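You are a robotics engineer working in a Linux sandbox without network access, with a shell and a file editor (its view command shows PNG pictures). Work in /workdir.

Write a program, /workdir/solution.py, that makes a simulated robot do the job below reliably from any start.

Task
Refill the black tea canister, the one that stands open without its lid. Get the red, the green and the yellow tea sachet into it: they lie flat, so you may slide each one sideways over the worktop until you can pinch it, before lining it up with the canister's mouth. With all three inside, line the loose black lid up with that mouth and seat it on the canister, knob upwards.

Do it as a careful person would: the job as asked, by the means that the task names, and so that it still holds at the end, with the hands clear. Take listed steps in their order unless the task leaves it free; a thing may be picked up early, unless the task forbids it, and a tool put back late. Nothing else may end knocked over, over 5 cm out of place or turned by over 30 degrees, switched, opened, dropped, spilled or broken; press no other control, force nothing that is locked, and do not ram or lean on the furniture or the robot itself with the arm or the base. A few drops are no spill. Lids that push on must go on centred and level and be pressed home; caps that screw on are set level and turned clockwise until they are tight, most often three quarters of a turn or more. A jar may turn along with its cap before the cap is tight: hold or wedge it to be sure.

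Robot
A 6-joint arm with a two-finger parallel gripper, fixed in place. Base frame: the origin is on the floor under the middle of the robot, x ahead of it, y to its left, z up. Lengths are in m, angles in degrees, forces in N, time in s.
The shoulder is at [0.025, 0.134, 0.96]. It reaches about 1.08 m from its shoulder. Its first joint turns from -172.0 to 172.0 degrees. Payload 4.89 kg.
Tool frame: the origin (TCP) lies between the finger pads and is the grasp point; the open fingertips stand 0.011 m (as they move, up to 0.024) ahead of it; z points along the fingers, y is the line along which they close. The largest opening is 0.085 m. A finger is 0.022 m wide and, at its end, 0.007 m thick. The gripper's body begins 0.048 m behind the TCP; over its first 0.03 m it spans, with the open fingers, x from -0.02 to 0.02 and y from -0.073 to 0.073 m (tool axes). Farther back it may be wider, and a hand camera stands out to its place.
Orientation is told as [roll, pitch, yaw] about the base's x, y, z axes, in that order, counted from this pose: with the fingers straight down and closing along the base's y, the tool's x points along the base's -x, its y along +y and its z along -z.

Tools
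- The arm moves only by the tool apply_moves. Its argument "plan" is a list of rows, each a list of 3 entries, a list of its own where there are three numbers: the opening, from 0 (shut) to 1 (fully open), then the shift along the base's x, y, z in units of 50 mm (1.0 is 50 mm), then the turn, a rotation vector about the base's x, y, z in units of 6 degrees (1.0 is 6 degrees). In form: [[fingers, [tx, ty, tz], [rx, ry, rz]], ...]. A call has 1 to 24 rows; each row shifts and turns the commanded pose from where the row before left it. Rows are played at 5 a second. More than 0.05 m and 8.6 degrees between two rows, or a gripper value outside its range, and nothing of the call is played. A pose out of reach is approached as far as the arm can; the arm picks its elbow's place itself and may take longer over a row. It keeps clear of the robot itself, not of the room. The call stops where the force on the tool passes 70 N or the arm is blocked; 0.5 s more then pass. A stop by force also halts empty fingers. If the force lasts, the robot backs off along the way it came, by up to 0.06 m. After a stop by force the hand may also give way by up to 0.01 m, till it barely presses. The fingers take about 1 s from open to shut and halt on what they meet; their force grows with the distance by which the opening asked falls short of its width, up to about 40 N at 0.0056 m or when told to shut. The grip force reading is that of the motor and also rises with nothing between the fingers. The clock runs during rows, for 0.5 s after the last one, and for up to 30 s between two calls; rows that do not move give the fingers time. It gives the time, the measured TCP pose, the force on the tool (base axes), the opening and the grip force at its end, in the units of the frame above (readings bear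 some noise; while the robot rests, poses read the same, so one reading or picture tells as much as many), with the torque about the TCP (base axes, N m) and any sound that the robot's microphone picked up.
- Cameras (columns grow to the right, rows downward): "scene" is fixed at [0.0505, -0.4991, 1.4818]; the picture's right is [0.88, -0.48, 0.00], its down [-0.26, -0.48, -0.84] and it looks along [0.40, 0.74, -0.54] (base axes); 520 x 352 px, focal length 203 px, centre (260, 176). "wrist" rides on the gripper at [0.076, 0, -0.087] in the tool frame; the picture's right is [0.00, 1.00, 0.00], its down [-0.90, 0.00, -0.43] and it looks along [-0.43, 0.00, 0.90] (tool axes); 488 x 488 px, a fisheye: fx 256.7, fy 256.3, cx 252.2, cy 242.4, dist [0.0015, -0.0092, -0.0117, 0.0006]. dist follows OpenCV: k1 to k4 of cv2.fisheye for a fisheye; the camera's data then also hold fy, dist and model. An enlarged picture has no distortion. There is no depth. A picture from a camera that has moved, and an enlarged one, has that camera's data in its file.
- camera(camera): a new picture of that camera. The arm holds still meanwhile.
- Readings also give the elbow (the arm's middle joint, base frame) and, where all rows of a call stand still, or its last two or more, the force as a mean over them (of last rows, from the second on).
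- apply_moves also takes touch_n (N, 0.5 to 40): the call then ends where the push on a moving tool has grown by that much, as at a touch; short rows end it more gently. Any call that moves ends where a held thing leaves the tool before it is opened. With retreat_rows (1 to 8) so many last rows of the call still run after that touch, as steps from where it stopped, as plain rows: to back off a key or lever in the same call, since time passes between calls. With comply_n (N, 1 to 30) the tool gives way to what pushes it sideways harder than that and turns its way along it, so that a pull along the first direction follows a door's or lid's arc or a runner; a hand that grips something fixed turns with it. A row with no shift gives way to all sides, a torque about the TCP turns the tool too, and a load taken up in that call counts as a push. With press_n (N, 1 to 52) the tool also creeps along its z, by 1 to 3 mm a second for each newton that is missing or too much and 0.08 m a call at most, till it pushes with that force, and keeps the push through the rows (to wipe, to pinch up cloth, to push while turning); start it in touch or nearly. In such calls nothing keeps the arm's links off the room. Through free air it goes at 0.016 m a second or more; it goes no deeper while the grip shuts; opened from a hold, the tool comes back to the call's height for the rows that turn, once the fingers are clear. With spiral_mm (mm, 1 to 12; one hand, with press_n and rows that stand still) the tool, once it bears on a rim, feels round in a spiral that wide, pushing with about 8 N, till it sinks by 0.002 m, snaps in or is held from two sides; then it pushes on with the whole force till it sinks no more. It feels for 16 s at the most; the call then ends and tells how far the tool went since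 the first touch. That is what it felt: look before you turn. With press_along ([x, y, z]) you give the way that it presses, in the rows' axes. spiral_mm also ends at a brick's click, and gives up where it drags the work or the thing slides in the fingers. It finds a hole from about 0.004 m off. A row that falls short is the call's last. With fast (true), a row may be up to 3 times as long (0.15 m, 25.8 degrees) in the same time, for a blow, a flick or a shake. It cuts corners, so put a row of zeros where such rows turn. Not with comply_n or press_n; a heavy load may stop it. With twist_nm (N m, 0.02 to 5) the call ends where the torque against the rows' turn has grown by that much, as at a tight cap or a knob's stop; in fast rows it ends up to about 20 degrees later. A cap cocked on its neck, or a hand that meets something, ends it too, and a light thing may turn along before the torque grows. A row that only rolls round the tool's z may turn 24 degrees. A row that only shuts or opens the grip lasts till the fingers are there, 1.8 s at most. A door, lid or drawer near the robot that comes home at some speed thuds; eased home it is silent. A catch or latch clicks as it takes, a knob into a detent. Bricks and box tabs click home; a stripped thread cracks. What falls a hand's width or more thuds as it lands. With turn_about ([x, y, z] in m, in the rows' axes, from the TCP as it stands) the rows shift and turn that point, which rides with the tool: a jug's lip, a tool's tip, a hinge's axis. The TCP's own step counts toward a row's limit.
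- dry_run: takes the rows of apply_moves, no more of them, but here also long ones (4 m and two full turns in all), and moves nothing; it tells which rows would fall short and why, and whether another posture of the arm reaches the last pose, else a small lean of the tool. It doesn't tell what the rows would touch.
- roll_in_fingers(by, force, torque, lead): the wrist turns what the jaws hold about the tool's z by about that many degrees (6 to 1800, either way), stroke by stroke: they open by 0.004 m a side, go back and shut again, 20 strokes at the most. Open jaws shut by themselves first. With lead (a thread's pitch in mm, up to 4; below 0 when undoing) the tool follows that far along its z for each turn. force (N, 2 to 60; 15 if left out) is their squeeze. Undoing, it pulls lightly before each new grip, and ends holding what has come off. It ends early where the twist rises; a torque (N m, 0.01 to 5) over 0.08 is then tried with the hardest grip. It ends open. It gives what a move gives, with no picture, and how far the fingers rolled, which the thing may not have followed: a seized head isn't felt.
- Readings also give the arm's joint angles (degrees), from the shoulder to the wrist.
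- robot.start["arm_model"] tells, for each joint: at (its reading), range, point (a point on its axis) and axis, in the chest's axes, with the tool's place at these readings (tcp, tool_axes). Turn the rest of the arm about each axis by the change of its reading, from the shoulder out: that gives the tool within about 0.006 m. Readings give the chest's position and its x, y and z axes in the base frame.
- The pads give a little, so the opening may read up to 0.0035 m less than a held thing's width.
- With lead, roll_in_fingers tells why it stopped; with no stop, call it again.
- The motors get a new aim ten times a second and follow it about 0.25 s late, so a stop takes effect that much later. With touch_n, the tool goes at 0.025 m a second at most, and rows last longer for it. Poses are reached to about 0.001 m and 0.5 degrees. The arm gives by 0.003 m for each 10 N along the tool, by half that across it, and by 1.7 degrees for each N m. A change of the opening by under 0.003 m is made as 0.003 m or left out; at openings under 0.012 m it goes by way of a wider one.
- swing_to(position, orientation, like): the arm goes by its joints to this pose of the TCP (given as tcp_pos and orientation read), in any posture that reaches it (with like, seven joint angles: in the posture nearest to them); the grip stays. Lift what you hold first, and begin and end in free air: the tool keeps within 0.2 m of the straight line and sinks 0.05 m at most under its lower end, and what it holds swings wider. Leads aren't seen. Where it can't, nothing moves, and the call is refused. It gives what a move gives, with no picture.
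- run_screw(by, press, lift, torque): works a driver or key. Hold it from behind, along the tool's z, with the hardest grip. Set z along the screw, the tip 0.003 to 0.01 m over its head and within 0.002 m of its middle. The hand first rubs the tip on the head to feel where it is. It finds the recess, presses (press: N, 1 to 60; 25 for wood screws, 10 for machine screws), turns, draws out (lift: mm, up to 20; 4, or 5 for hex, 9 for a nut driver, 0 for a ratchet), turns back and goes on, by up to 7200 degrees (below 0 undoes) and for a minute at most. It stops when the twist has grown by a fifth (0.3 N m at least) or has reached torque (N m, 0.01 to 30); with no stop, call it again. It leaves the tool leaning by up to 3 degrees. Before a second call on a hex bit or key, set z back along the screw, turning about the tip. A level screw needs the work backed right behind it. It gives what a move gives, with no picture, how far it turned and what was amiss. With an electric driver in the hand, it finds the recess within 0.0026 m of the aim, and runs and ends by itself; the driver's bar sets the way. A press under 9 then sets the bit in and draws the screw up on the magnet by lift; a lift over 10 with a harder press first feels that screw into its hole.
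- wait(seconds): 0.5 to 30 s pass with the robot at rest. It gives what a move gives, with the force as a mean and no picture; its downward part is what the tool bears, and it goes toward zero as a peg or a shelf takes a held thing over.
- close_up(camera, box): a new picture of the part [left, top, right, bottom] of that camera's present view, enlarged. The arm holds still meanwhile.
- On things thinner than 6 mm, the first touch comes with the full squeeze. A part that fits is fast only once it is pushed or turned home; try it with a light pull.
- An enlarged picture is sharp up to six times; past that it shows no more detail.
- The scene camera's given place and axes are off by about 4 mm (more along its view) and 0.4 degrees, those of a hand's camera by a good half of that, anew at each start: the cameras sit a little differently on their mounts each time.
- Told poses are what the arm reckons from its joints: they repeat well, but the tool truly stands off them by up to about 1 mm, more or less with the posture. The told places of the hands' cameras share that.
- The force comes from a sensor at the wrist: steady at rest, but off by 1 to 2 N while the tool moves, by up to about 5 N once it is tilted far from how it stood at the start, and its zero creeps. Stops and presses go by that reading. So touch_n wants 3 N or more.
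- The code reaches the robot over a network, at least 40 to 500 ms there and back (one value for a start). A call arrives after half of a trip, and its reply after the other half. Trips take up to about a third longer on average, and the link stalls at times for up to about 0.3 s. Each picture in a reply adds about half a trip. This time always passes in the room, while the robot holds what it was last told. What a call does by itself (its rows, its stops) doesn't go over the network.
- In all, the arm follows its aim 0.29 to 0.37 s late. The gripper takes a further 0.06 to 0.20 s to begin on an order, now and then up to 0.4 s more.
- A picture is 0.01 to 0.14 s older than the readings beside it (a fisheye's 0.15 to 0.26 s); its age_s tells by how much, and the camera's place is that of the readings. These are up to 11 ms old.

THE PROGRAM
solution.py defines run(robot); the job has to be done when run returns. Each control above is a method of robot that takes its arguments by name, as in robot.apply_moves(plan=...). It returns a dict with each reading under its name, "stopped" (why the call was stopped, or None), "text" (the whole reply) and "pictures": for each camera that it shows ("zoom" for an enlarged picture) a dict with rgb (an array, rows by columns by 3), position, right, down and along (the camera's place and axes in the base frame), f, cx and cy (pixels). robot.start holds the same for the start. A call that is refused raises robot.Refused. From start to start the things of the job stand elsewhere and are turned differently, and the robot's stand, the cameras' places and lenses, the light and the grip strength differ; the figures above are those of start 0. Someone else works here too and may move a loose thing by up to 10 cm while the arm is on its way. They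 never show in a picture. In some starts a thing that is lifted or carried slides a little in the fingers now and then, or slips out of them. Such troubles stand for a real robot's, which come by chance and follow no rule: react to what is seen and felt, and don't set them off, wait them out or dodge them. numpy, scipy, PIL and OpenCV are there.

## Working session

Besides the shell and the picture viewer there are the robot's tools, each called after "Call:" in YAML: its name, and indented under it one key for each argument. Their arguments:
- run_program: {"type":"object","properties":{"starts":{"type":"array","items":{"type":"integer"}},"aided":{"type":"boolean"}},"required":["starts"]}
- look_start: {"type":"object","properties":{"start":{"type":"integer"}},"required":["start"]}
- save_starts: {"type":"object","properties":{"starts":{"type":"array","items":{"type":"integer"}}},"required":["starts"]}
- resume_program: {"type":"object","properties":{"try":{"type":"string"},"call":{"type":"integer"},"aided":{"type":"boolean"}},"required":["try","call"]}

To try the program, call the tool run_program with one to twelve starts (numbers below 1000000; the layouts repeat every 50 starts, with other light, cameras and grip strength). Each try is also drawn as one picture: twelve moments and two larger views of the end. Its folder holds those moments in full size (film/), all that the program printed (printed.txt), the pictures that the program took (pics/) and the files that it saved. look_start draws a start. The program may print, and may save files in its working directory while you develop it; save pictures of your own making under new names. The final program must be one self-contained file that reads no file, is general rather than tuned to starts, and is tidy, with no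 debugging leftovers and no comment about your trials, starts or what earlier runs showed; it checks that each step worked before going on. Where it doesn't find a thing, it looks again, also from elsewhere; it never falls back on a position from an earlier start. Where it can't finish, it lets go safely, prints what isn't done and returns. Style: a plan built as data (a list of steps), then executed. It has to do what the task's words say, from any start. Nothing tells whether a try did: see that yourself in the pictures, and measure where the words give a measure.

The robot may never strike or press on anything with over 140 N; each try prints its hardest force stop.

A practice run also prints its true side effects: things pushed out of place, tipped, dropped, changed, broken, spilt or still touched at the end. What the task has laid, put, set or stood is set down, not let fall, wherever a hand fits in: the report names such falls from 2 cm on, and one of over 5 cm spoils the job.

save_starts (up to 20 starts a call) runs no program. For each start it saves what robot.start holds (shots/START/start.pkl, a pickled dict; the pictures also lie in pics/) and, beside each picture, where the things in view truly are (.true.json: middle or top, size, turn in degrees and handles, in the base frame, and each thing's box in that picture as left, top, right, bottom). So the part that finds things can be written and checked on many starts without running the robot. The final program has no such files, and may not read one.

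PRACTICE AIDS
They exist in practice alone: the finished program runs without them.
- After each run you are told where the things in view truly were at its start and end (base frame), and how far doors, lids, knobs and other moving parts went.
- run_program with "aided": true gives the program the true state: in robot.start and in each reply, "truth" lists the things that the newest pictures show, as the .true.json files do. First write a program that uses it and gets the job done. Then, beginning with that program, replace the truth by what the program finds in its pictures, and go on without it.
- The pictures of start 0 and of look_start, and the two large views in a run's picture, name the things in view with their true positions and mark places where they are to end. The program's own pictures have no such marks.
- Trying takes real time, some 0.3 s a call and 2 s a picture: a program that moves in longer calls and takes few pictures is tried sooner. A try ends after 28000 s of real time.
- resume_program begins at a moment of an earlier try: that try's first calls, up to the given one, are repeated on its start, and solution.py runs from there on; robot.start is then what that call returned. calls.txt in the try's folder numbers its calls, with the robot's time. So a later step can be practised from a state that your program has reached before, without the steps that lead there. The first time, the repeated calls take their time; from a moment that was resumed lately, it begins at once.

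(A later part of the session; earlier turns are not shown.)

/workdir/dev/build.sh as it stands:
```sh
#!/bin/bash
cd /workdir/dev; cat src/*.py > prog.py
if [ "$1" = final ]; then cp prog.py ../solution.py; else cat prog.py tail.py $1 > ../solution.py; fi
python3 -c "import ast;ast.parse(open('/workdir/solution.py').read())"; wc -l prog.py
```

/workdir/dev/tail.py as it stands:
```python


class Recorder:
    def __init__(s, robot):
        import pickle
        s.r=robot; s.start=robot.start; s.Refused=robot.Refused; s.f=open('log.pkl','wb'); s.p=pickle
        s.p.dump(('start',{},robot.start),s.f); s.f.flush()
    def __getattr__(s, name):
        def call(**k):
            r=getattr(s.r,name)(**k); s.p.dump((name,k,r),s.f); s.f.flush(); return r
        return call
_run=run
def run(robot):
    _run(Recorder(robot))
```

```bash
cd /workdir/dev && ./build.sh final && cd /workdir && wc -l solution.py && awk 'length>120{print FILENAME": "FNR": "length}' solution.py; python3 -m pyflakes solution.py 2>&1 | head; python3 -c "import ast;ast.parse(open('/workdir/solution.py').read());print('ok')"; grep -n -i -E "open\(|pickle|truth|debug|start [0-9]|trial|Recorder" solution.py | head -20; tail -60 solution.py
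```

```text
1316 prog.py
1316 solution.py
python3.13: No module named pyflakes
ok
        """Set down what is held, and loosen the fingers from whatever else they may have caught."""
        with suppress(Setback):
            self.check_hold()
        if self.held:
            self.set_down()
        elif self.arm.opening > self.arm.grip + 0.001:
            self.let_go(0.01)
        self.rise()

    def recover(self):
        """Give a thing that is still held a second go; else free the hand and take stock again."""
        with suppress(Setback):
            self.check_hold()
        if self.held and not self.second_go:
            self.second_go = True
            self.arm.go(shifted(self.arm.pose, 0.03 * UP), step=0.01)
        elif self.room.feet:
            self.free_hand()
            self.survey()


# ---------------------------------------------------------------- the plan

Task = namedtuple("Task", "goal steps arguments needs")

SURVEY = Task("the worktop is surveyed", [Job.find_kitchen, Job.calibrate, Job.survey], (), [])
SACHETS = [Task(f"the {colour} sachet is in the canister",
                [Job.locate, Job.brush_in, Job.pinch, Job.line_up_sachet, Job.let_in, Job.check_inside],
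                (colour,), [SURVEY])
           for colour in ("red", "green", "yellow")]
LID = Task("the lid is seated", [Job.grip_lid, Job.line_up_lid, Job.seat_lid, Job.press_home], (), SACHETS)
PLAN = [SURVEY, *SACHETS, LID, Task("the hand is clear", [Job.withdraw], (), [SURVEY])]
ATTEMPTS = 10


def carry_out(job, task):
    """Run a task's steps, starting over after each setback; the result tells whether it is done."""
    job.room.shunned.clear()
    for attempt in range(ATTEMPTS):
        try:
            if attempt:
                job.recover()
            for step in task.steps:
                if not job.inside.intersection(task.arguments):
                    step(job, *task.arguments)
            return True
        except Setback as setback:
            print(f"Setback: {setback}.")
            job.room.shunned.append(job.arm.pose)
    with suppress(Setback):
        job.free_hand()
    return False


def run(robot):
    job, done = Job(robot), []
    for task in PLAN:
        if all(need in done for need in task.needs) and carry_out(job, task):
            done.append(task)
        print(f"{'Done' if task in done else 'NOT DONE'}: {task.goal}.")
```

```bash
cd /workdir && python3 - <<'E'
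import ast,re,collections
src=open('solution.py').read()
t=ast.parse(src)
names=set()
for n in ast.walk(t):
    if isinstance(n,(ast.FunctionDef,ast.ClassDef)): names.add(n.name)
for n in t.body:
    if isinstance(n,ast.Assign):
        for x in ast.walk(n):
            if isinstance(x,ast.Name) and isinstance(x.ctx,ast.Store): names.add(x.id)
    if isinstance(n,(ast.Import,ast.ImportFrom)):
        for a in n.names: names.add((a.asname or a.name).split('.')[0])
for nm in sorted(names):
    c=len(re.findall(r'\b'+re.escape(nm)+r'\b',src))
    if c<2: print('unused',nm)
E
md5sum solution.py; cp solution.py dev/final_v1.py
```

```text
a34780e970e46408c44b095d34bffad3  solution.py
```

Call:
run_program:
  starts: [35,36,37,38,39,40,41,42,43,44,45,46]

```text
start 35: the program ran to its end; ended at 303 s after 116 calls; force stops 0; side effects: none; picture: runs/036_start35/film.png
truly, at the start (base frame, m): black tea sachet middle [0.583, 0.302, 0.912], turned -45.0 degrees; tea canister middle [0.749, 0.524, 0.982], turned -45.0 degrees; green tea sachet middle [0.65, 0.392, 0.912], turned 121.0 degrees; camomile sachet middle [0.747, 0.323, 0.912], turned 66.0 degrees; tea canister lid middle [0.858, 0.232, 0.934], turned 8.0 degrees
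truly, at the end (base frame, m): tea canister middle [0.749, 0.521, 0.982], turned -46.0 degrees; tea canister lid middle [0.749, 0.52, 1.071], turned 8.0 degrees; sugar canister lid middle [0.954, 0.46, 1.071], turned -45.0 degrees; sugar canister middle [0.954, 0.46, 0.982], turned -45.0 degrees; coffee canister lid middle [1.068, 0.361, 1.071], turned -45.0 degrees; kettle switch middle [0.902, 0.077, 0.948], turned to 0.0 degrees (shut 0.0, open 14.0); kettle lid middle [1.008, 0.046, 1.125], turned to -0.0 degrees (shut 0.0, open 82.0)
truly, parts that move: dishwasher program dial turns from 0 (shut) to 240 (open) degrees: -0 at the start, -0 to -0 on the way, -0 at the end; kettle switch turns from 0 (shut) to 14 (open) degrees: 0 at the start, 0 to 0 on the way, 0 at the end; kettle lid turns from 0 (shut) to 82 (open) degrees: -0 at the start, -0 to -0 on the way, -0 at the end
Done: the worktop is surveyed.
Done: the red sachet is in the canister.
Done: the green sachet is in the canister.
Done: the yellow sachet is in the canister.
Done: the lid is seated.
Done: the hand is clear.

start 36: the program ran to its end; ended at 441 s after 184 calls; force stops 0; side effects: none; picture: runs/036_start36/film.png
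truly, at the start (base frame, m): black tea sachet middle [0.533, 0.381, 0.912], turned 11.0 degrees; tea canister middle [0.697, 0.467, 0.982], turned -115.0 degrees; green tea sachet middle [0.638, 0.302, 0.912], turned 108.0 degrees; camomile sachet middle [0.826, 0.365, 0.912], turned -165.0 degrees; tea canister lid middle [0.938, 0.239, 0.934], turned -138.0 degrees
truly, at the end (base frame, m): tea canister middle [0.697, 0.463, 0.982], turned -116.0 degrees; tea canister lid middle [0.698, 0.462, 1.071], turned -95.0 degrees; sugar canister lid middle [0.99, 0.495, 1.071], turned -45.0 degrees; sugar canister middle [0.99, 0.495, 0.982], turned -45.0 degrees; coffee canister lid middle [1.103, 0.396, 1.071], turned -45.0 degrees; kettle switch middle [0.938, 0.113, 0.948], turned to 0.0 degrees (shut 0.0, open 14.0); kettle lid middle [1.043, 0.081, 1.125], turned to -0.0 degrees (shut 0.0, open 82.0)
truly, parts that move: dishwasher program dial turns from 0 (shut) to 240 (open) degrees: -0 at the start, -0 to -0 on the way, -0 at the end; kettle lid turns from 0 (shut) to 82 (open) degrees: -0 at the start, -0 to -0 on the way, -0 at the end; kettle switch turns from 0 (shut) to 14 (open) degrees: 0 at the start, 0 to 0 on the way, 0 at the end; dishwasher power button slides from 0 (shut) to 2 (open) mm: -0 at the start, -0 to -0 on the way, -0 at the end; right sink cupboard door turns from 0 (shut) to 95 (open) degrees: 0 at the start, 0 to 0 on the way, 0 at the end
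Done: the worktop is surveyed.
Done: the red sachet is in the canister.
Setback: a move ended early: stopped in row 23: the held thing left the tool; the commanded pose is now the measured one.
Done: the green sachet is in the canister.
Setback: a move ended early: stopped in row 22: the held thing left the tool; the commanded pose is now the measured one.
Setback: a move ended early: stopped in row 13: the held thing left the tool; the commanded pose is now the measured one.
Setback: the yellow sachet has slipped from the fingers.
Done: the yellow sachet is in the canister.
Done: the lid is seated.
Done: the hand is clear.

start 37: the program ran to its end; ended at 282 s after 123 calls; force stops 0; side effects: none; picture: runs/036_start37/film.png
truly, at the start (base frame, m): black tea sachet middle [0.554, 0.412, 0.912], turned -179.0 degrees; tea canister middle [0.64, 0.554, 0.982], turned 60.0 degrees; green tea sachet middle [0.616, 0.277, 0.912], turned -139.0 degrees; camomile sachet middle [0.76, 0.427, 0.912], turned 18.0 degrees; tea canister lid middle [0.77, 0.137, 0.934], turned 29.0 degrees
truly, at the end (base frame, m): tea canister middle [0.641, 0.551, 0.982], turned 58.0 degrees; tea canister lid middle [0.64, 0.551, 1.071], turned 29.0 degrees; sugar canister lid middle [0.954, 0.46, 1.071], turned -45.0 degrees; sugar canister middle [0.954, 0.46, 0.982], turned -45.0 degrees; coffee canister lid middle [1.068, 0.361, 1.071], turned -45.0 degrees; kettle switch middle [0.902, 0.077, 0.948], turned to 0.0 degrees (shut 0.0, open 14.0); kettle lid middle [1.008, 0.046, 1.125], turned to -0.0 degrees (shut 0.0, open 82.0)
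truly, parts that move: dishwasher program dial turns from 0 (shut) to 240 (open) degrees: -0 at the start, -0 to -0 on the way, -0 at the end; kettle lid turns from 0 (shut) to 82 (open) degrees: -0 at the start, -0 to -0 on the way, -0 at the end; kettle switch turns from 0 (shut) to 14 (open) degrees: 0 at the start, 0 to 0 on the way, 0 at the end; dishwasher power button slides from 0 (shut) to 2 (open) mm: -0 at the start, -0 to -0 on the way, -0 at the end; right sink cupboard door turns from 0 (shut) to 95 (open) degrees: 0 at the start, 0 to 0 on the way, 0 at the end
Done: the worktop is surveyed.
Setback: the red sachet is no longer where it was.
Done: the red sachet is in the canister.
Done: the green sachet is in the canister.
Done: the yellow sachet is in the canister.
Done: the lid is seated.
Done: the hand is clear.

start 38: the program ran to its end; ended at 279 s after 105 calls; force stops 0; side effects: none; picture: runs/036_start38/film.png
truly, at the start (base frame, m): black tea sachet middle [0.58, 0.356, 0.912], turned -165.0 degrees; tea canister middle [0.726, 0.448, 0.982], turned 28.0 degrees; green tea sachet middle [0.606, 0.229, 0.912], turned 67.0 degrees; camomile sachet middle [0.758, 0.208, 0.912], turned 17.0 degrees; tea canister lid middle [0.915, 0.138, 0.934], turned 28.0 degrees
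truly, at the end (base frame, m): tea canister middle [0.725, 0.446, 0.982], turned 28.0 degrees; tea canister lid middle [0.725, 0.445, 1.071], turned 35.0 degrees; sugar canister lid middle [0.99, 0.425, 1.071], turned -45.0 degrees; sugar canister middle [0.99, 0.425, 0.982], turned -45.0 degrees; coffee canister lid middle [1.103, 0.326, 1.071], turned -45.0 degrees; kettle switch middle [0.938, 0.042, 0.948], turned to 0.0 degrees (shut 0.0, open 14.0); kettle lid middle [1.043, 0.01, 1.125], turned to -0.0 degrees (shut 0.0, open 82.0)
truly, parts that move: dishwasher program dial turns from 0 (shut) to 240 (open) degrees: -0 at the start, -0 to -0 on the way, -0 at the end; kettle switch turns from 0 (shut) to 14 (open) degrees: 0 at the start, 0 to 0 on the way, 0 at the end; kettle lid turns from 0 (shut) to 82 (open) degrees: -0 at the start, -0 to -0 on the way, -0 at the end; dishwasher power button slides from 0 (shut) to 2 (open) mm: -0 at the start, -0 to -0 on the way, -0 at the end
Done: the worktop is surveyed.
Done: the red sachet is in the canister.
Done: the green sachet is in the canister.
Done: the yellow sachet is in the canister.
Done: the lid is seated.
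Done: the hand is clear.

start 39: the program ran to its end; ended at 228 s after 104 calls; force stops 0; side effects: none; picture: runs/036_start39/film.png
truly, at the start (base frame, m): black tea sachet middle [0.583, 0.382, 0.912], turned 174.0 degrees; tea canister middle [0.705, 0.56, 0.982], turned -125.0 degrees; green tea sachet middle [0.668, 0.23, 0.912], turned -57.0 degrees; camomile sachet middle [0.783, 0.386, 0.912], turned -131.0 degrees; tea canister lid middle [0.877, 0.236, 0.934], turned -73.0 degrees
truly, at the end (base frame, m): tea canister middle [0.704, 0.557, 0.982], turned -125.0 degrees; tea canister lid middle [0.703, 0.556, 1.071], turned -73.0 degrees; sugar canister lid middle [0.99, 0.495, 1.071], turned -45.0 degrees; sugar canister middle [0.99, 0.495, 0.982], turned -45.0 degrees; coffee canister lid middle [1.103, 0.396, 1.071], turned -45.0 degrees; kettle switch middle [0.938, 0.113, 0.948], turned to 0.0 degrees (shut 0.0, open 14.0); kettle lid middle [1.043, 0.081, 1.125], turned to -0.0 degrees (shut 0.0, open 82.0)
truly, parts that move: dishwasher program dial turns from 0 (shut) to 240 (open) degrees: -0 at the start, -0 to -0 on the way, -0 at the end; kettle switch turns from 0 (shut) to 14 (open) degrees: 0 at the start, 0 to 0 on the way, 0 at the end; kettle lid turns from 0 (shut) to 82 (open) degrees: -0 at the start, -0 to -0 on the way, -0 at the end; dishwasher power button slides from 0 (shut) to 2 (open) mm: -0 at the start, -0 to -0 on the way, -0 at the end
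Done: the worktop is surveyed.
Done: the red sachet is in the canister.
Done: the green sachet is in the canister.
Done: the yellow sachet is in the canister.
Done: the lid is seated.
Done: the hand is clear.

start 40: the program ran to its end; ended at 296 s after 126 calls; force stops 0; side effects: none; picture: runs/036_start40/film.png
truly, at the start (base frame, m): black tea sachet middle [0.692, 0.321, 0.912], turned -66.0 degrees; tea canister middle [0.73, 0.554, 0.982], turned 48.0 degrees; green tea sachet middle [0.561, 0.331, 0.912], turned 159.0 degrees; camomile sachet middle [0.845, 0.356, 0.912], turned 152.0 degrees; tea canister lid middle [0.956, 0.242, 0.934], turned -125.0 degrees
truly, at the end (base frame, m): tea canister middle [0.729, 0.55, 0.982], turned 48.0 degrees; tea canister lid middle [0.729, 0.549, 1.071], turned -95.0 degrees; sugar canister lid middle [1.025, 0.46, 1.071], turned -45.0 degrees; sugar canister middle [1.025, 0.46, 0.982], turned -45.0 degrees; coffee canister lid middle [1.138, 0.361, 1.071], turned -45.0 degrees; kettle switch middle [0.973, 0.077, 0.948], turned to 0.0 degrees (shut 0.0, open 14.0); kettle lid middle [1.078, 0.045, 1.125], turned to -0.0 degrees (shut 0.0, open 82.0)
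truly, parts that move: dishwasher program dial turns from 0 (shut) to 240 (open) degrees: -0 at the start, -0 to -0 on the way, -0 at the end; kettle switch turns from 0 (shut) to 14 (open) degrees: 0 at the start, 0 to 0 on the way, 0 at the end; kettle lid turns from 0 (shut) to 82 (open) degrees: -0 at the start, -0 to -0 on the way, -0 at the end; dishwasher power button slides from 0 (shut) to 2 (open) mm: -0 at the start, -0 to -0 on the way, -0 at the end; right sink cupboard door turns from 0 (shut) to 95 (open) degrees: 0 at the start, 0 to 0 on the way, 0 at the end
Done: the worktop is surveyed.
Done: the red sachet is in the canister.
Done: the green sachet is in the canister.
Done: the yellow sachet is in the canister.
Setback: a move ended early: stopped in row 6: the held thing left the tool; the commanded pose is now the measured one.
Done: the lid is seated.
Done: the hand is clear.

start 41: the program ran to its end; ended at 400 s after 154 calls; force stops 0; side effects: none; picture: runs/036_start41/film.png
truly, at the start (base frame, m): black tea sachet middle [0.67, 0.552, 0.912], turned -56.0 degrees; tea canister middle [0.818, 0.521, 0.982], turned -45.0 degrees; green tea sachet middle [0.595, 0.417, 0.912], turned -128.0 degrees; camomile sachet middle [0.774, 0.364, 0.912], turned -98.0 degrees; tea canister lid middle [0.953, 0.231, 0.934], turned -65.0 degrees
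truly, at the end (base frame, m): tea canister middle [0.882, 0.576, 0.982], turned -46.0 degrees; tea canister lid middle [0.881, 0.575, 1.071], turned -37.0 degrees; sugar canister lid middle [1.025, 0.46, 1.071], turned -45.0 degrees; sugar canister middle [1.025, 0.46, 0.982], turned -45.0 degrees; coffee canister lid middle [1.138, 0.361, 1.071], turned -45.0 degrees; kettle switch middle [0.973, 0.077, 0.948], turned to 0.0 degrees (shut 0.0, open 14.0); kettle lid middle [1.078, 0.046, 1.125], turned to -0.0 degrees (shut 0.0, open 82.0)
truly, parts that move: dishwasher program dial turns from 0 (shut) to 240 (open) degrees: -0 at the start, -0 to -0 on the way, -0 at the end; kettle switch turns from 0 (shut) to 14 (open) degrees: 0 at the start, 0 to 0 on the way, 0 at the end; kettle lid turns from 0 (shut) to 82 (open) degrees: -0 at the start, -0 to -0 on the way, -0 at the end; right sink cupboard door turns from 0 (shut) to 95 (open) degrees: 0 at the start, 0 to 0 on the way, 0 at the end
Done: the worktop is surveyed.
Done: the red sachet is in the canister.
Done: the green sachet is in the canister.
Done: the yellow sachet is in the canister.
Setback: the closed 2 is no longer where it was.
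Setback: the closed 1 is no longer where it was.
Done: the lid is seated.
Done: the hand is clear.

start 42: the program ran to its end; ended at 304 s after 128 calls; force stops 0; side effects: none; picture: runs/036_start42/film.png
truly, at the start (base frame, m): black tea sachet middle [0.649, 0.402, 0.912], turned -145.0 degrees; tea canister middle [0.771, 0.505, 0.982], turned -27.0 degrees; green tea sachet middle [0.826, 0.296, 0.912], turned -107.0 degrees; camomile sachet middle [0.933, 0.419, 0.912], turned -148.0 degrees; tea canister lid middle [0.925, 0.196, 0.934], turned 76.0 degrees
truly, at the end (base frame, m): tea canister middle [0.77, 0.502, 0.982], turned -27.0 degrees; tea canister lid middle [0.769, 0.501, 1.071], turned 87.0 degrees; sugar canister lid middle [1.06, 0.495, 1.071], turned -45.0 degrees; sugar canister middle [1.06, 0.495, 0.982], turned -45.0 degrees; kettle switch middle [1.008, 0.113, 0.948], turned to 0.0 degrees (shut 0.0, open 14.0)
truly, parts that move: dishwasher program dial turns from 0 (shut) to 240 (open) degrees: -0 at the start, -0 to -0 on the way, -0 at the end; kettle lid turns from 0 (shut) to 82 (open) degrees: -0 at the start, -0 to -0 on the way, -0 at the end; kettle switch turns from 0 (shut) to 14 (open) degrees: 0 at the start, 0 to 0 on the way, 0 at the end; right sink cupboard door turns from 0 (shut) to 95 (open) degrees: 0 at the start, 0 to 0 on the way, 0 at the end; dishwasher power button slides from 0 (shut) to 2 (open) mm: -0 at the start, -0 to -0 on the way, -0 at the end
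Done: the worktop is surveyed.
Done: the red sachet is in the canister.
Done: the green sachet is in the canister.
Done: the yellow sachet is in the canister.
Setback: a move ended early: stopped in row 6: the held thing left the tool; the commanded pose is now the measured one.
Done: the lid is seated.
Done: the hand is clear.

start 43: the program ran to its end; ended at 260 s after 108 calls; force stops 0; side effects: none; picture: runs/036_start43/film.png
truly, at the start (base frame, m): black tea sachet middle [0.573, 0.574, 0.912], turned 155.0 degrees; tea canister middle [0.763, 0.608, 0.982], turned -45.0 degrees; green tea sachet middle [0.632, 0.437, 0.912], turned -57.0 degrees; camomile sachet middle [0.797, 0.439, 0.912], turned 157.0 degrees; tea canister lid middle [0.89, 0.27, 0.934], turned 174.0 degrees
truly, at the end (base frame, m): tea canister middle [0.762, 0.604, 0.982], turned -46.0 degrees; tea canister lid middle [0.761, 0.604, 1.071], turned -170.0 degrees; sugar canister lid middle [0.954, 0.531, 1.071], turned -45.0 degrees; sugar canister middle [0.954, 0.531, 0.982], turned -45.0 degrees; coffee canister lid middle [1.068, 0.432, 1.071], turned -45.0 degrees; kettle switch middle [0.902, 0.148, 0.948], turned to 0.0 degrees (shut 0.0, open 14.0); kettle lid middle [1.008, 0.116, 1.125], turned to -0.0 degrees (shut 0.0, open 82.0)
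truly, parts that move: dishwasher program dial turns from 0 (shut) to 240 (open) degrees: -0 at the start, -0 to -0 on the way, -0 at the end; kettle switch turns from 0 (shut) to 14 (open) degrees: 0 at the start, 0 to 0 on the way, 0 at the end; kettle lid turns from 0 (shut) to 82 (open) degrees: -0 at the start, -0 to -0 on the way, -0 at the end
Done: the worktop is surveyed.
Done: the red sachet is in the canister.
Done: the green sachet is in the canister.
Done: the yellow sachet is in the canister.
Done: the lid is seated.
Done: the hand is clear.

start 44: the program ran to its end; ended at 279 s after 111 calls; force stops 0; side effects: none; picture: runs/036_start44/film.png
truly, at the start (base frame, m): black tea sachet middle [0.464, 0.417, 0.912], turned -174.0 degrees; tea canister middle [0.693, 0.591, 0.982], turned -88.0 degrees; green tea sachet middle [0.642, 0.301, 0.912], turned -105.0 degrees; camomile sachet middle [0.805, 0.453, 0.912], turned -70.0 degrees; tea canister lid middle [0.906, 0.289, 0.934], turned -13.0 degrees
truly, at the end (base frame, m): tea canister middle [0.692, 0.589, 0.982], turned -88.0 degrees; tea canister lid middle [0.691, 0.588, 1.071], turned 2.0 degrees; sugar canister lid middle [0.99, 0.495, 1.071], turned -45.0 degrees; sugar canister middle [0.99, 0.495, 0.982], turned -45.0 degrees; coffee canister lid middle [1.103, 0.396, 1.071], turned -45.0 degrees; kettle switch middle [0.938, 0.113, 0.948], turned to 0.0 degrees (shut 0.0, open 14.0); kettle lid middle [1.043, 0.081, 1.125], turned to -0.0 degrees (shut 0.0, open 82.0)
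truly, parts that move: dishwasher program dial turns from 0 (shut) to 240 (open) degrees: -0 at the start, -0 to -0 on the way, -0 at the end; kettle switch turns from 0 (shut) to 14 (open) degrees: 0 at the start, 0 to 0 on the way, 0 at the end; kettle lid turns from 0 (shut) to 82 (open) degrees: -0 at the start, -0 to -0 on the way, -0 at the end; dishwasher power button slides from 0 (shut) to 2 (open) mm: -0 at the start, -0 to -0 on the way, -0 at the end
Done: the worktop is surveyed.
Done: the red sachet is in the canister.
Done: the green sachet is in the canister.
Done: the yellow sachet is in the canister.
Done: the lid is seated.
Done: the hand is clear.

start 45: the program ran to its end; ended at 271 s after 108 calls; force stops 0; side effects: none; picture: runs/036_start45/film.png
truly, at the start (base frame, m): black tea sachet middle [0.573, 0.313, 0.912], turned 11.0 degrees; tea canister middle [0.73, 0.504, 0.982], turned -45.0 degrees; green tea sachet middle [0.568, 0.487, 0.912], turned 151.0 degrees; camomile sachet middle [0.643, 0.398, 0.912], turned -174.0 degrees; tea canister lid middle [0.742, 0.199, 0.934], turned 126.0 degrees
truly, at the end (base frame, m): tea canister middle [0.729, 0.503, 0.982], turned -45.0 degrees; tea canister lid middle [0.728, 0.502, 1.071], turned 126.0 degrees; sugar canister lid middle [0.954, 0.46, 1.071], turned -45.0 degrees; sugar canister middle [0.954, 0.46, 0.982], turned -45.0 degrees; coffee canister lid middle [1.068, 0.361, 1.071], turned -45.0 degrees; kettle switch middle [0.902, 0.077, 0.948], turned to 0.0 degrees (shut 0.0, open 14.0); kettle lid middle [1.008, 0.046, 1.125], turned to -0.0 degrees (shut 0.0, open 82.0)
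truly, parts that move: dishwasher program dial turns from 0 (shut) to 240 (open) degrees: -0 at the start, -0 to -0 on the way, -0 at the end; kettle switch turns from 0 (shut) to 14 (open) degrees: 0 at the start, 0 to 0 on the way, 0 at the end; kettle lid turns from 0 (shut) to 82 (open) degrees: -0 at the start, -0 to -0 on the way, -0 at the end; dishwasher power button slides from 0 (shut) to 2 (open) mm: -0 at the start, -0 to -0 on the way, -0 at the end
Done: the worktop is surveyed.
Done: the red sachet is in the canister.
Done: the green sachet is in the canister.
Done: the yellow sachet is in the canister.
Done: the lid is seated.
Done: the hand is clear.

start 46: the program ran to its end; ended at 270 s after 105 calls; force stops 0; side effects: none; picture: runs/036_start46/film.png
truly, at the start (base frame, m): black tea sachet middle [0.638, 0.507, 0.912], turned -171.0 degrees; tea canister middle [0.72, 0.383, 0.982], turned -45.0 degrees; green tea sachet middle [0.795, 0.27, 0.912], turned -63.0 degrees; camomile sachet middle [0.583, 0.314, 0.912], turned -64.0 degrees; tea canister lid middle [0.834, 0.112, 0.934], turned -23.0 degrees
truly, at the end (base frame, m): tea canister middle [0.722, 0.381, 0.982], turned -45.0 degrees; tea canister lid middle [0.722, 0.38, 1.071], turned -10.0 degrees; sugar canister lid middle [1.025, 0.46, 1.071], turned -45.0 degrees; sugar canister middle [1.025, 0.46, 0.982], turned -45.0 degrees; coffee canister lid middle [1.138, 0.361, 1.071], turned -45.0 degrees; kettle switch middle [0.973, 0.077, 0.948], turned to 0.0 degrees (shut 0.0, open 14.0); kettle lid middle [1.078, 0.046, 1.125], turned to -0.0 degrees (shut 0.0, open 82.0)
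truly, parts that move: dishwasher program dial turns from 0 (shut) to 240 (open) degrees: -0 at the start, -0 to -0 on the way, -0 at the end; kettle switch turns from 0 (shut) to 14 (open) degrees: 0 at the start, 0 to 0 on the way, 0 at the end; kettle lid turns from 0 (shut) to 82 (open) degrees: -0 at the start, -0 to -0 on the way, -0 at the end; dishwasher power button slides from 0 (shut) to 2 (open) mm: -0 at the start, -0 to -0 on the way, -0 at the end; right sink cupboard door turns from 0 (shut) to 95 (open) degrees: 0 at the start, 0 to 0 on the way, 0 at the end
Done: the worktop is surveyed.
Done: the red sachet is in the canister.
Done: the green sachet is in the canister.
Done: the yellow sachet is in the canister.
Done: the lid is seated.
Done: the hand is clear.
```

```bash
cd /workdir; md5sum solution.py dev/final_v1.py; ls runs/036_start41 runs/036_start41/film; cat runs/036_start41/calls.txt | cut -c1-150 | tail -75
```

```text
a34780e970e46408c44b095d34bffad3  solution.py
a34780e970e46408c44b095d34bffad3  dev/final_v1.py
runs/036_start41:
calls.txt
film
film.png
pics
printed.txt
solution.py

runs/036_start41/film:
00_0s.png
01_23s.png
02_58s.png
03_80s.png
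04_99s.png
05_118s.png
06_158s.png
07_189s.png
08_228s.png
09_279s.png
10_355s.png
11_400s.png
80 209.2 s apply_moves
81 215.5 s apply_moves
82 219.6 s apply_moves
83 219.8 s camera
84 222.8 s apply_moves
85 222.9 s camera
86 226.3 s apply_moves
87 228.4 s apply_moves
88 230.2 s apply_moves
89 232.5 s apply_moves
90 232.6 s camera
91 237.4 s apply_moves
92 237.5 s camera
93 240.9 s apply_moves
94 246.8 s apply_moves
95 246.9 s camera
96 249.0 s apply_moves
97 250.8 s apply_moves
98 252.9 s apply_moves
99 258.8 s apply_moves
100 263.6 s apply_moves
101 263.7 s camera
102 266.7 s apply_moves
103 266.8 s camera
104 269.8 s apply_moves
105 270.0 s camera
106 279.3 s apply_moves
107 284.2 s apply_moves
108 284.3 s camera
109 286.4 s apply_moves
110 287.8 s apply_moves
111 293.5 s apply_moves
112 298.9 s apply_moves
113 299.0 s camera
114 302.0 s apply_moves
115 302.1 s camera
116 305.1 s apply_moves
117 305.2 s camera
118 314.5 s apply_moves
119 319.2 s apply_moves
120 319.4 s camera
121 322.5 s apply_moves
122 328.4 s apply_moves
123 328.5 s camera
124 332.9 s apply_moves
125 335.4 s apply_moves
126 337.4 s apply_moves
127 342.2 s apply_moves
128 342.3 s camera
129 344.9 s apply_moves
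130 345.0 s camera
131 347.9 s apply_moves
132 349.2 s apply_moves
133 353.9 s apply_moves
134 355.2 s apply_moves
135 357.4 s apply_moves
136 360.3 s apply_moves
137 363.1 s apply_moves
138 365.6 s apply_moves
139 367.6 s apply_moves
140 368.9 s apply_moves
141 369.0 s camera
142 371.9 s apply_moves
143 373.3 s apply_moves
144 375.2 s apply_moves
145 378.0 s apply_moves
146 379.3 s apply_moves
147 380.7 s apply_moves
148 382.4 s apply_moves
149 384.0 s apply_moves
150 385.4 s apply_moves
151 386.7 s apply_moves
152 389.7 s apply_moves
153 395.8 s apply_moves
154 399.9 s apply_moves
```

View /workdir/runs/036_start41/film.png

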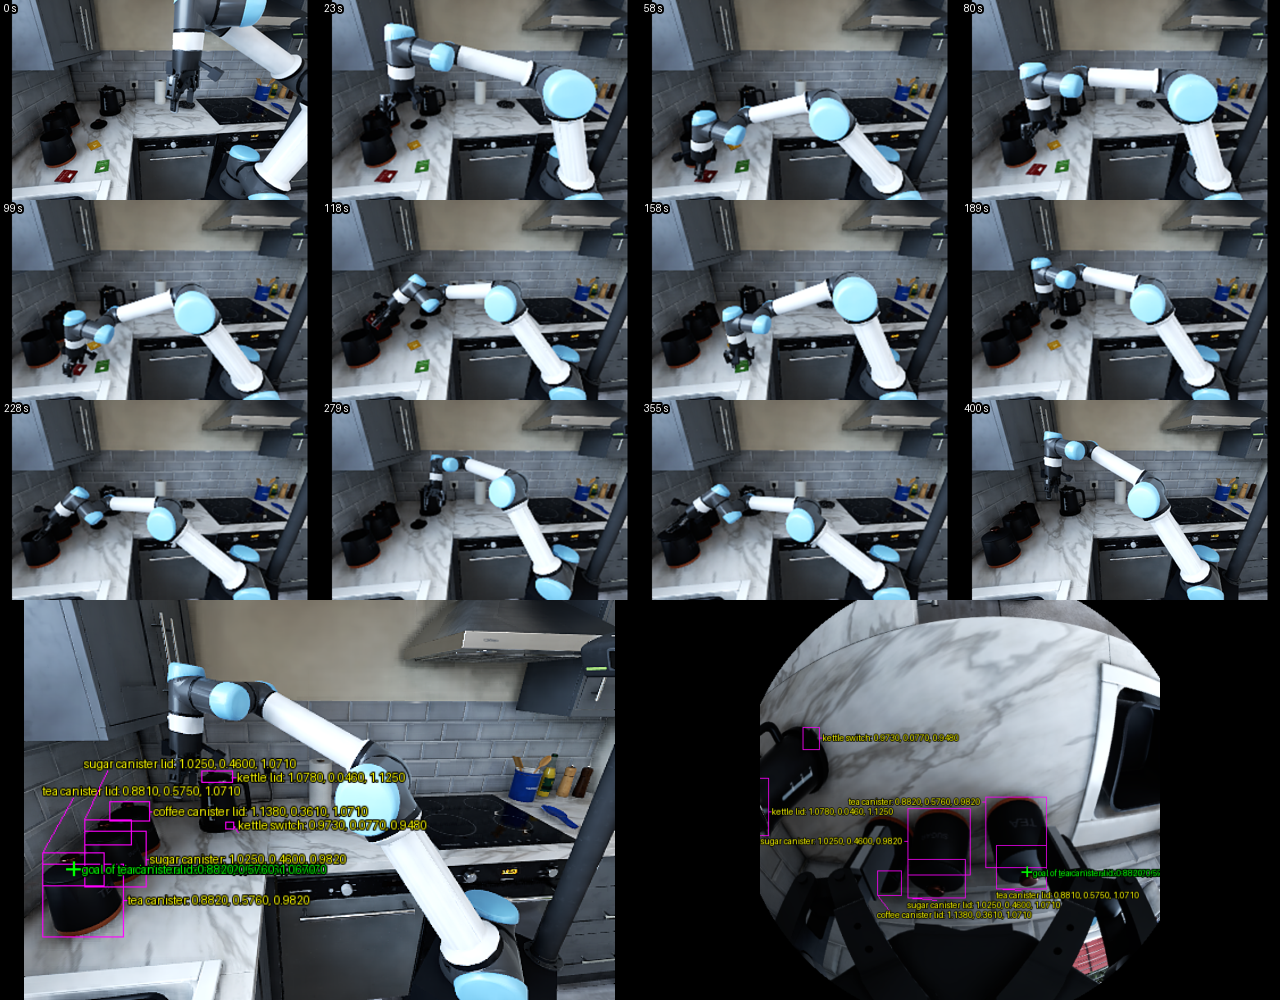

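View /workdir/runs/036_start36/film.png

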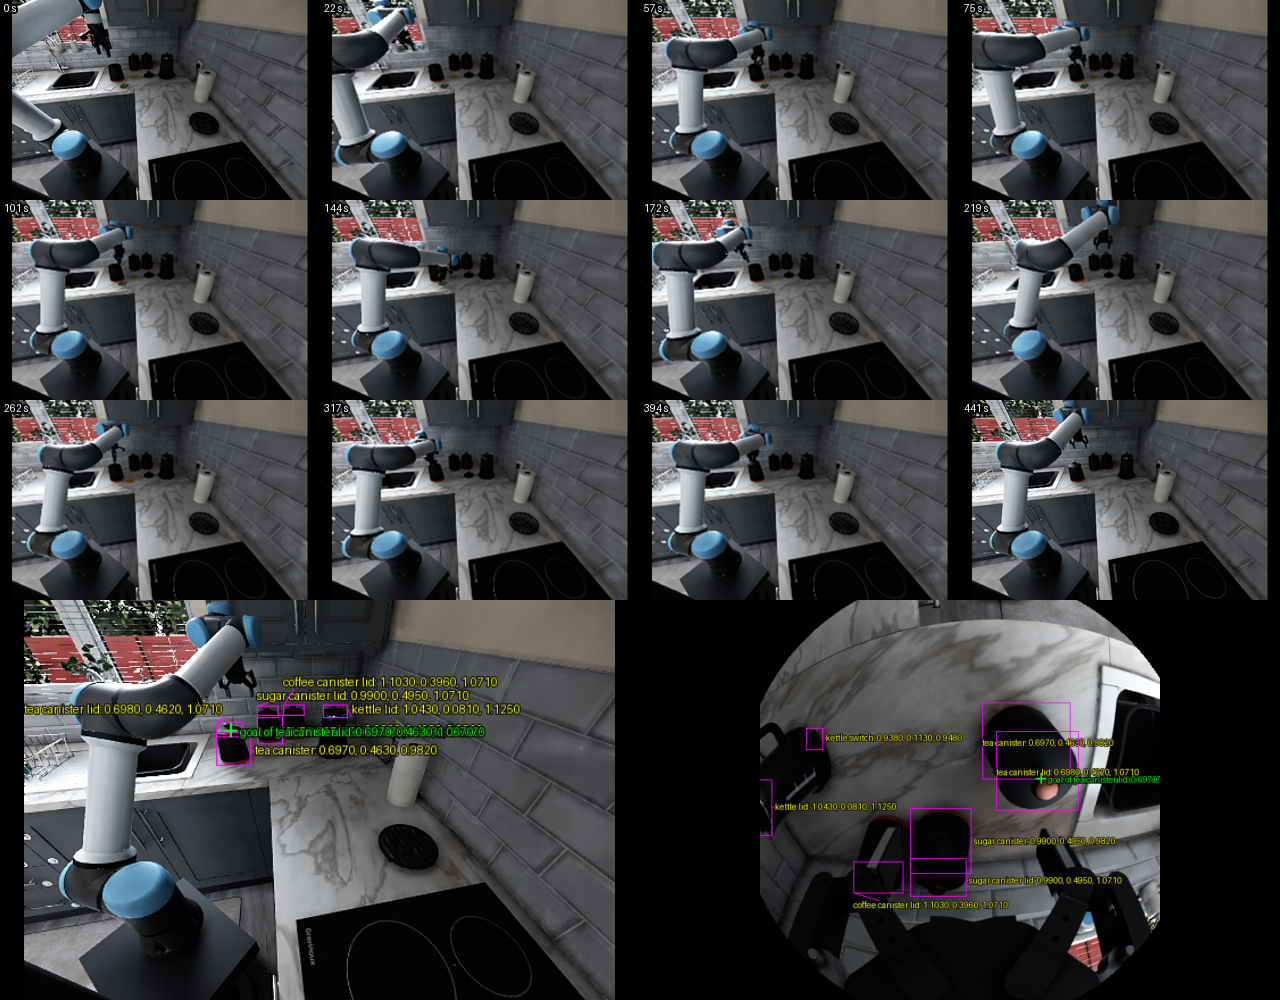

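```bash
cd /workdir; ls runs/036_start41/pics | grep png | tr '\n' ' '; echo; sed -n 1,50p runs/036_start41/calls.txt | tr '\n' ';'; echo; cat dev/pics.py; grep -n "no longer where" -B28 -A8 solution.py
```

```text
000_scene.png 000_wrist.png 004_wrist.png 006_zoom.png 010_wrist.png 012_wrist.png 015_wrist.png 019_wrist.png 024_wrist.png 036_wrist.png 040_wrist.png 045_wrist.png 058_wrist.png 060_wrist.png 066_wrist.png 070_wrist.png 074_wrist.png 082_wrist.png 085_wrist.png 091_wrist.png 095_wrist.png 099_wrist.png 108_wrist.png 110_wrist.png 116_wrist.png 118_wrist.png 122_wrist.png 129_wrist.png 131_wrist.png 133_wrist.png 137_wrist.png 143_wrist.png 145_wrist.png 147_wrist.png 151_wrist.png 154_wrist.png 160_wrist.png 162_wrist.png 174_wrist.png 
1 2.4 s apply_moves;2 5.5 s apply_moves;3 5.6 s camera;4 10.1 s apply_moves;5 10.2 s close_up;6 15.9 s apply_moves;7 17.2 s apply_moves;8 17.3 s camera;9 20.3 s apply_moves;10 20.4 s camera;11 23.3 s apply_moves;12 23.4 s camera;13 39.9 s apply_moves;14 42.2 s apply_moves;15 42.3 s camera;16 46.1 s apply_moves;17 52.5 s apply_moves;18 52.6 s camera;19 56.2 s apply_moves;20 58.4 s apply_moves;21 61.1 s apply_moves;22 64.9 s apply_moves;23 66.8 s apply_moves;24 68.2 s apply_moves;25 70.1 s apply_moves;26 73.1 s apply_moves;27 73.2 s camera;28 80.3 s apply_moves;29 83.3 s apply_moves;30 83.4 s camera;31 86.3 s apply_moves;32 94.0 s apply_moves;33 94.1 s camera;34 97.3 s apply_moves;35 99.2 s apply_moves;36 100.5 s apply_moves;37 102.9 s apply_moves;38 104.8 s apply_moves;39 111.3 s apply_moves;40 116.9 s apply_moves;41 117.8 s apply_moves;42 117.9 s camera;43 120.9 s apply_moves;44 121.0 s camera;45 124.4 s apply_moves;46 126.5 s apply_moves;47 128.3 s apply_moves;48 130.6 s apply_moves;49 130.7 s camera;50 137.1 s apply_moves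;
"""pics.py cols size gamma run:idx,idx ..."""
import sys
from common import *
cols,size,gam=int(sys.argv[1]),int(sys.argv[2]),float(sys.argv[3]); ims=[]
for a in sys.argv[4:]:
    d,ix=a.split(':'); L=readlog(d); P=[i for i,l in enumerate(L) if l[0] in('camera','close_up')]
    for i in (P if ix=='all' else P[int(ix[:-1]):] if ix.endswith('+') else [min(P,key=lambda j:abs(j-int(x))) for x in ix.split(',')]):
        im=list(L[i][2]['pictures'].values())[0]['rgb'][...,::-1]; im=cv2.resize(im,(size,size),interpolation=cv2.INTER_AREA if size<488 else cv2.INTER_CUBIC)
        im=(255*(im/255.)**gam).astype(np.uint8).copy(); cv2.putText(im,f'{d[9:]}:{i}',(3,14),0,0.5,(0,255,255),1); ims.append(im)
while len(ims)%cols: ims.append(np.zeros_like(ims[0]))
cv2.imwrite('a.png',np.vstack([np.hstack(ims[i:i+cols]) for i in range(0,len(ims),cols)]))
729-        """Find the black things anew; the result tells whether the open canister and its lid are among them.
730-
731-        The open canister is the one without a knob or, once it is known, the one near its last place.
732-        """
733-        known, self.feet, middle = self.feet.get("canister"), {}, self.place(0.28, 0.0, TOP)
734-        for name in ("kettle", "closed 1", "closed 2", "closed 3", "lid"):
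735-            foot = self.search_black(views, name, middle, 0.55)
736-            if foot is not None:
737-                self.feet[name] = foot
738-        knobs = {name: max(copper_at(view, foot + (SEATED + KNOB_HEIGHT) * UP, KNOB_RADIUS) for view in views)
739-                 for name, foot in self.feet.items() if name.startswith("closed")}
740-        if known is not None:
741-            knobs = {name: knob for name, knob in knobs.items() if np.linalg.norm(self.feet[name] - known) < 0.125}
742-        name = min(knobs, key=knobs.get, default=None)
743-        if name is None or known is None and knobs[name] > 0.15:
744-            self.feet.update({} if known is None else {"canister": known})
745-            return False
746-        self.feet["canister"] = self.feet.pop(name)
747-        if "lid" not in self.feet and knobs[name] > 0.1:
748-            self.feet["lid"] = self.feet["canister"] + SEATED * UP
749-        return "lid" in self.feet
750-
751-    def track(self, view):
752-        """Follow the canisters and the lid if someone has moved them."""
753-        for name, foot in self.feet.items():
754-            if name != "kettle" and has_left(view, foot, PROFILES[kind(name)]):
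755-                foot = self.search_black([view], name, foot, 0.13)
756-                if foot is None:
757:                    raise Setback(f"the {name} is no longer where it was")
758-                self.feet[name] = foot
759-
760-    def search_sachet(self, view, colour):
761-        """The frame of a sachet on the canister's rim or on the worktop, and its share of fitting outline."""
762-        mouth = self.feet["canister"] + CANISTER_HEIGHT * UP
763-        frame, share = spot_sachet(view, colour, mouth + SACHET[2] / 2 * UP, 0.12)
764-        if share > 0.7:
765-            return frame, share
--
952-            frame, share = fit_sachet(view, self.held.name, frame, (0.005, 0.005, 0.003, 0.1, 0.1, 0.03),
953-                                      (0.01, 0.005, 0.002))
954-        if share > 0.3:
955-            self.held = self.held._replace(frame=((frame[0] - tcp) @ axes, axes.T @ frame[1]))
956-
957-    def measure_black(self, view, name):
958-        foot, share = fit_black(view, self.room.feet[name], PROFILES[name], (0.012, 0.005, 0.002))
959-        if share < 0.3:
960-            raise Setback(f"the {name}'s outline is not clear")
961-        self.room.feet[name] = foot
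962-
963-    def measure_sachets(self, view, wanted):
964-        """Refine the places of the sachets in view; insist on seeing the wanted one unless the hand hides it."""
965-        for colour, known in list(self.room.sachets.items()):
966-            frame, share = fit_lying(view, colour, known)
967-            if share < 0.85:
968-                other, better = spot_sachet(view, colour, known[0], 0.17)
969-                if better > share + 0.12:
970-                    frame, share = other, better
971-            in_view = view.clear(sachet_outline(view, known, 0)[0]).mean()
972-            due = colour == wanted and in_view > 0.4
973-            if due and 0.2 < share < 0.85 * in_view:
974-                other, better = fit_propped(view, colour, frame)
975-                if better > share + 0.12:
976-                    frame, share = other, better
977-            if share > (0.45 * in_view if due else 0.8):
978-                self.room.sachets[colour] = frame
979-            elif due:
980:                raise Setback(f"the {colour} sachet is no longer where it was")
981-
982-    def approach(self, name, ways):
983-        """Bring the hand down to a hover over a thing, looking on the way.
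984-
985-        ways() lists the ways to it as it lies at present. The result is the one taken, or None if none is clear.
986-        """
987-        way = None
988-        for _ in range(9):
```

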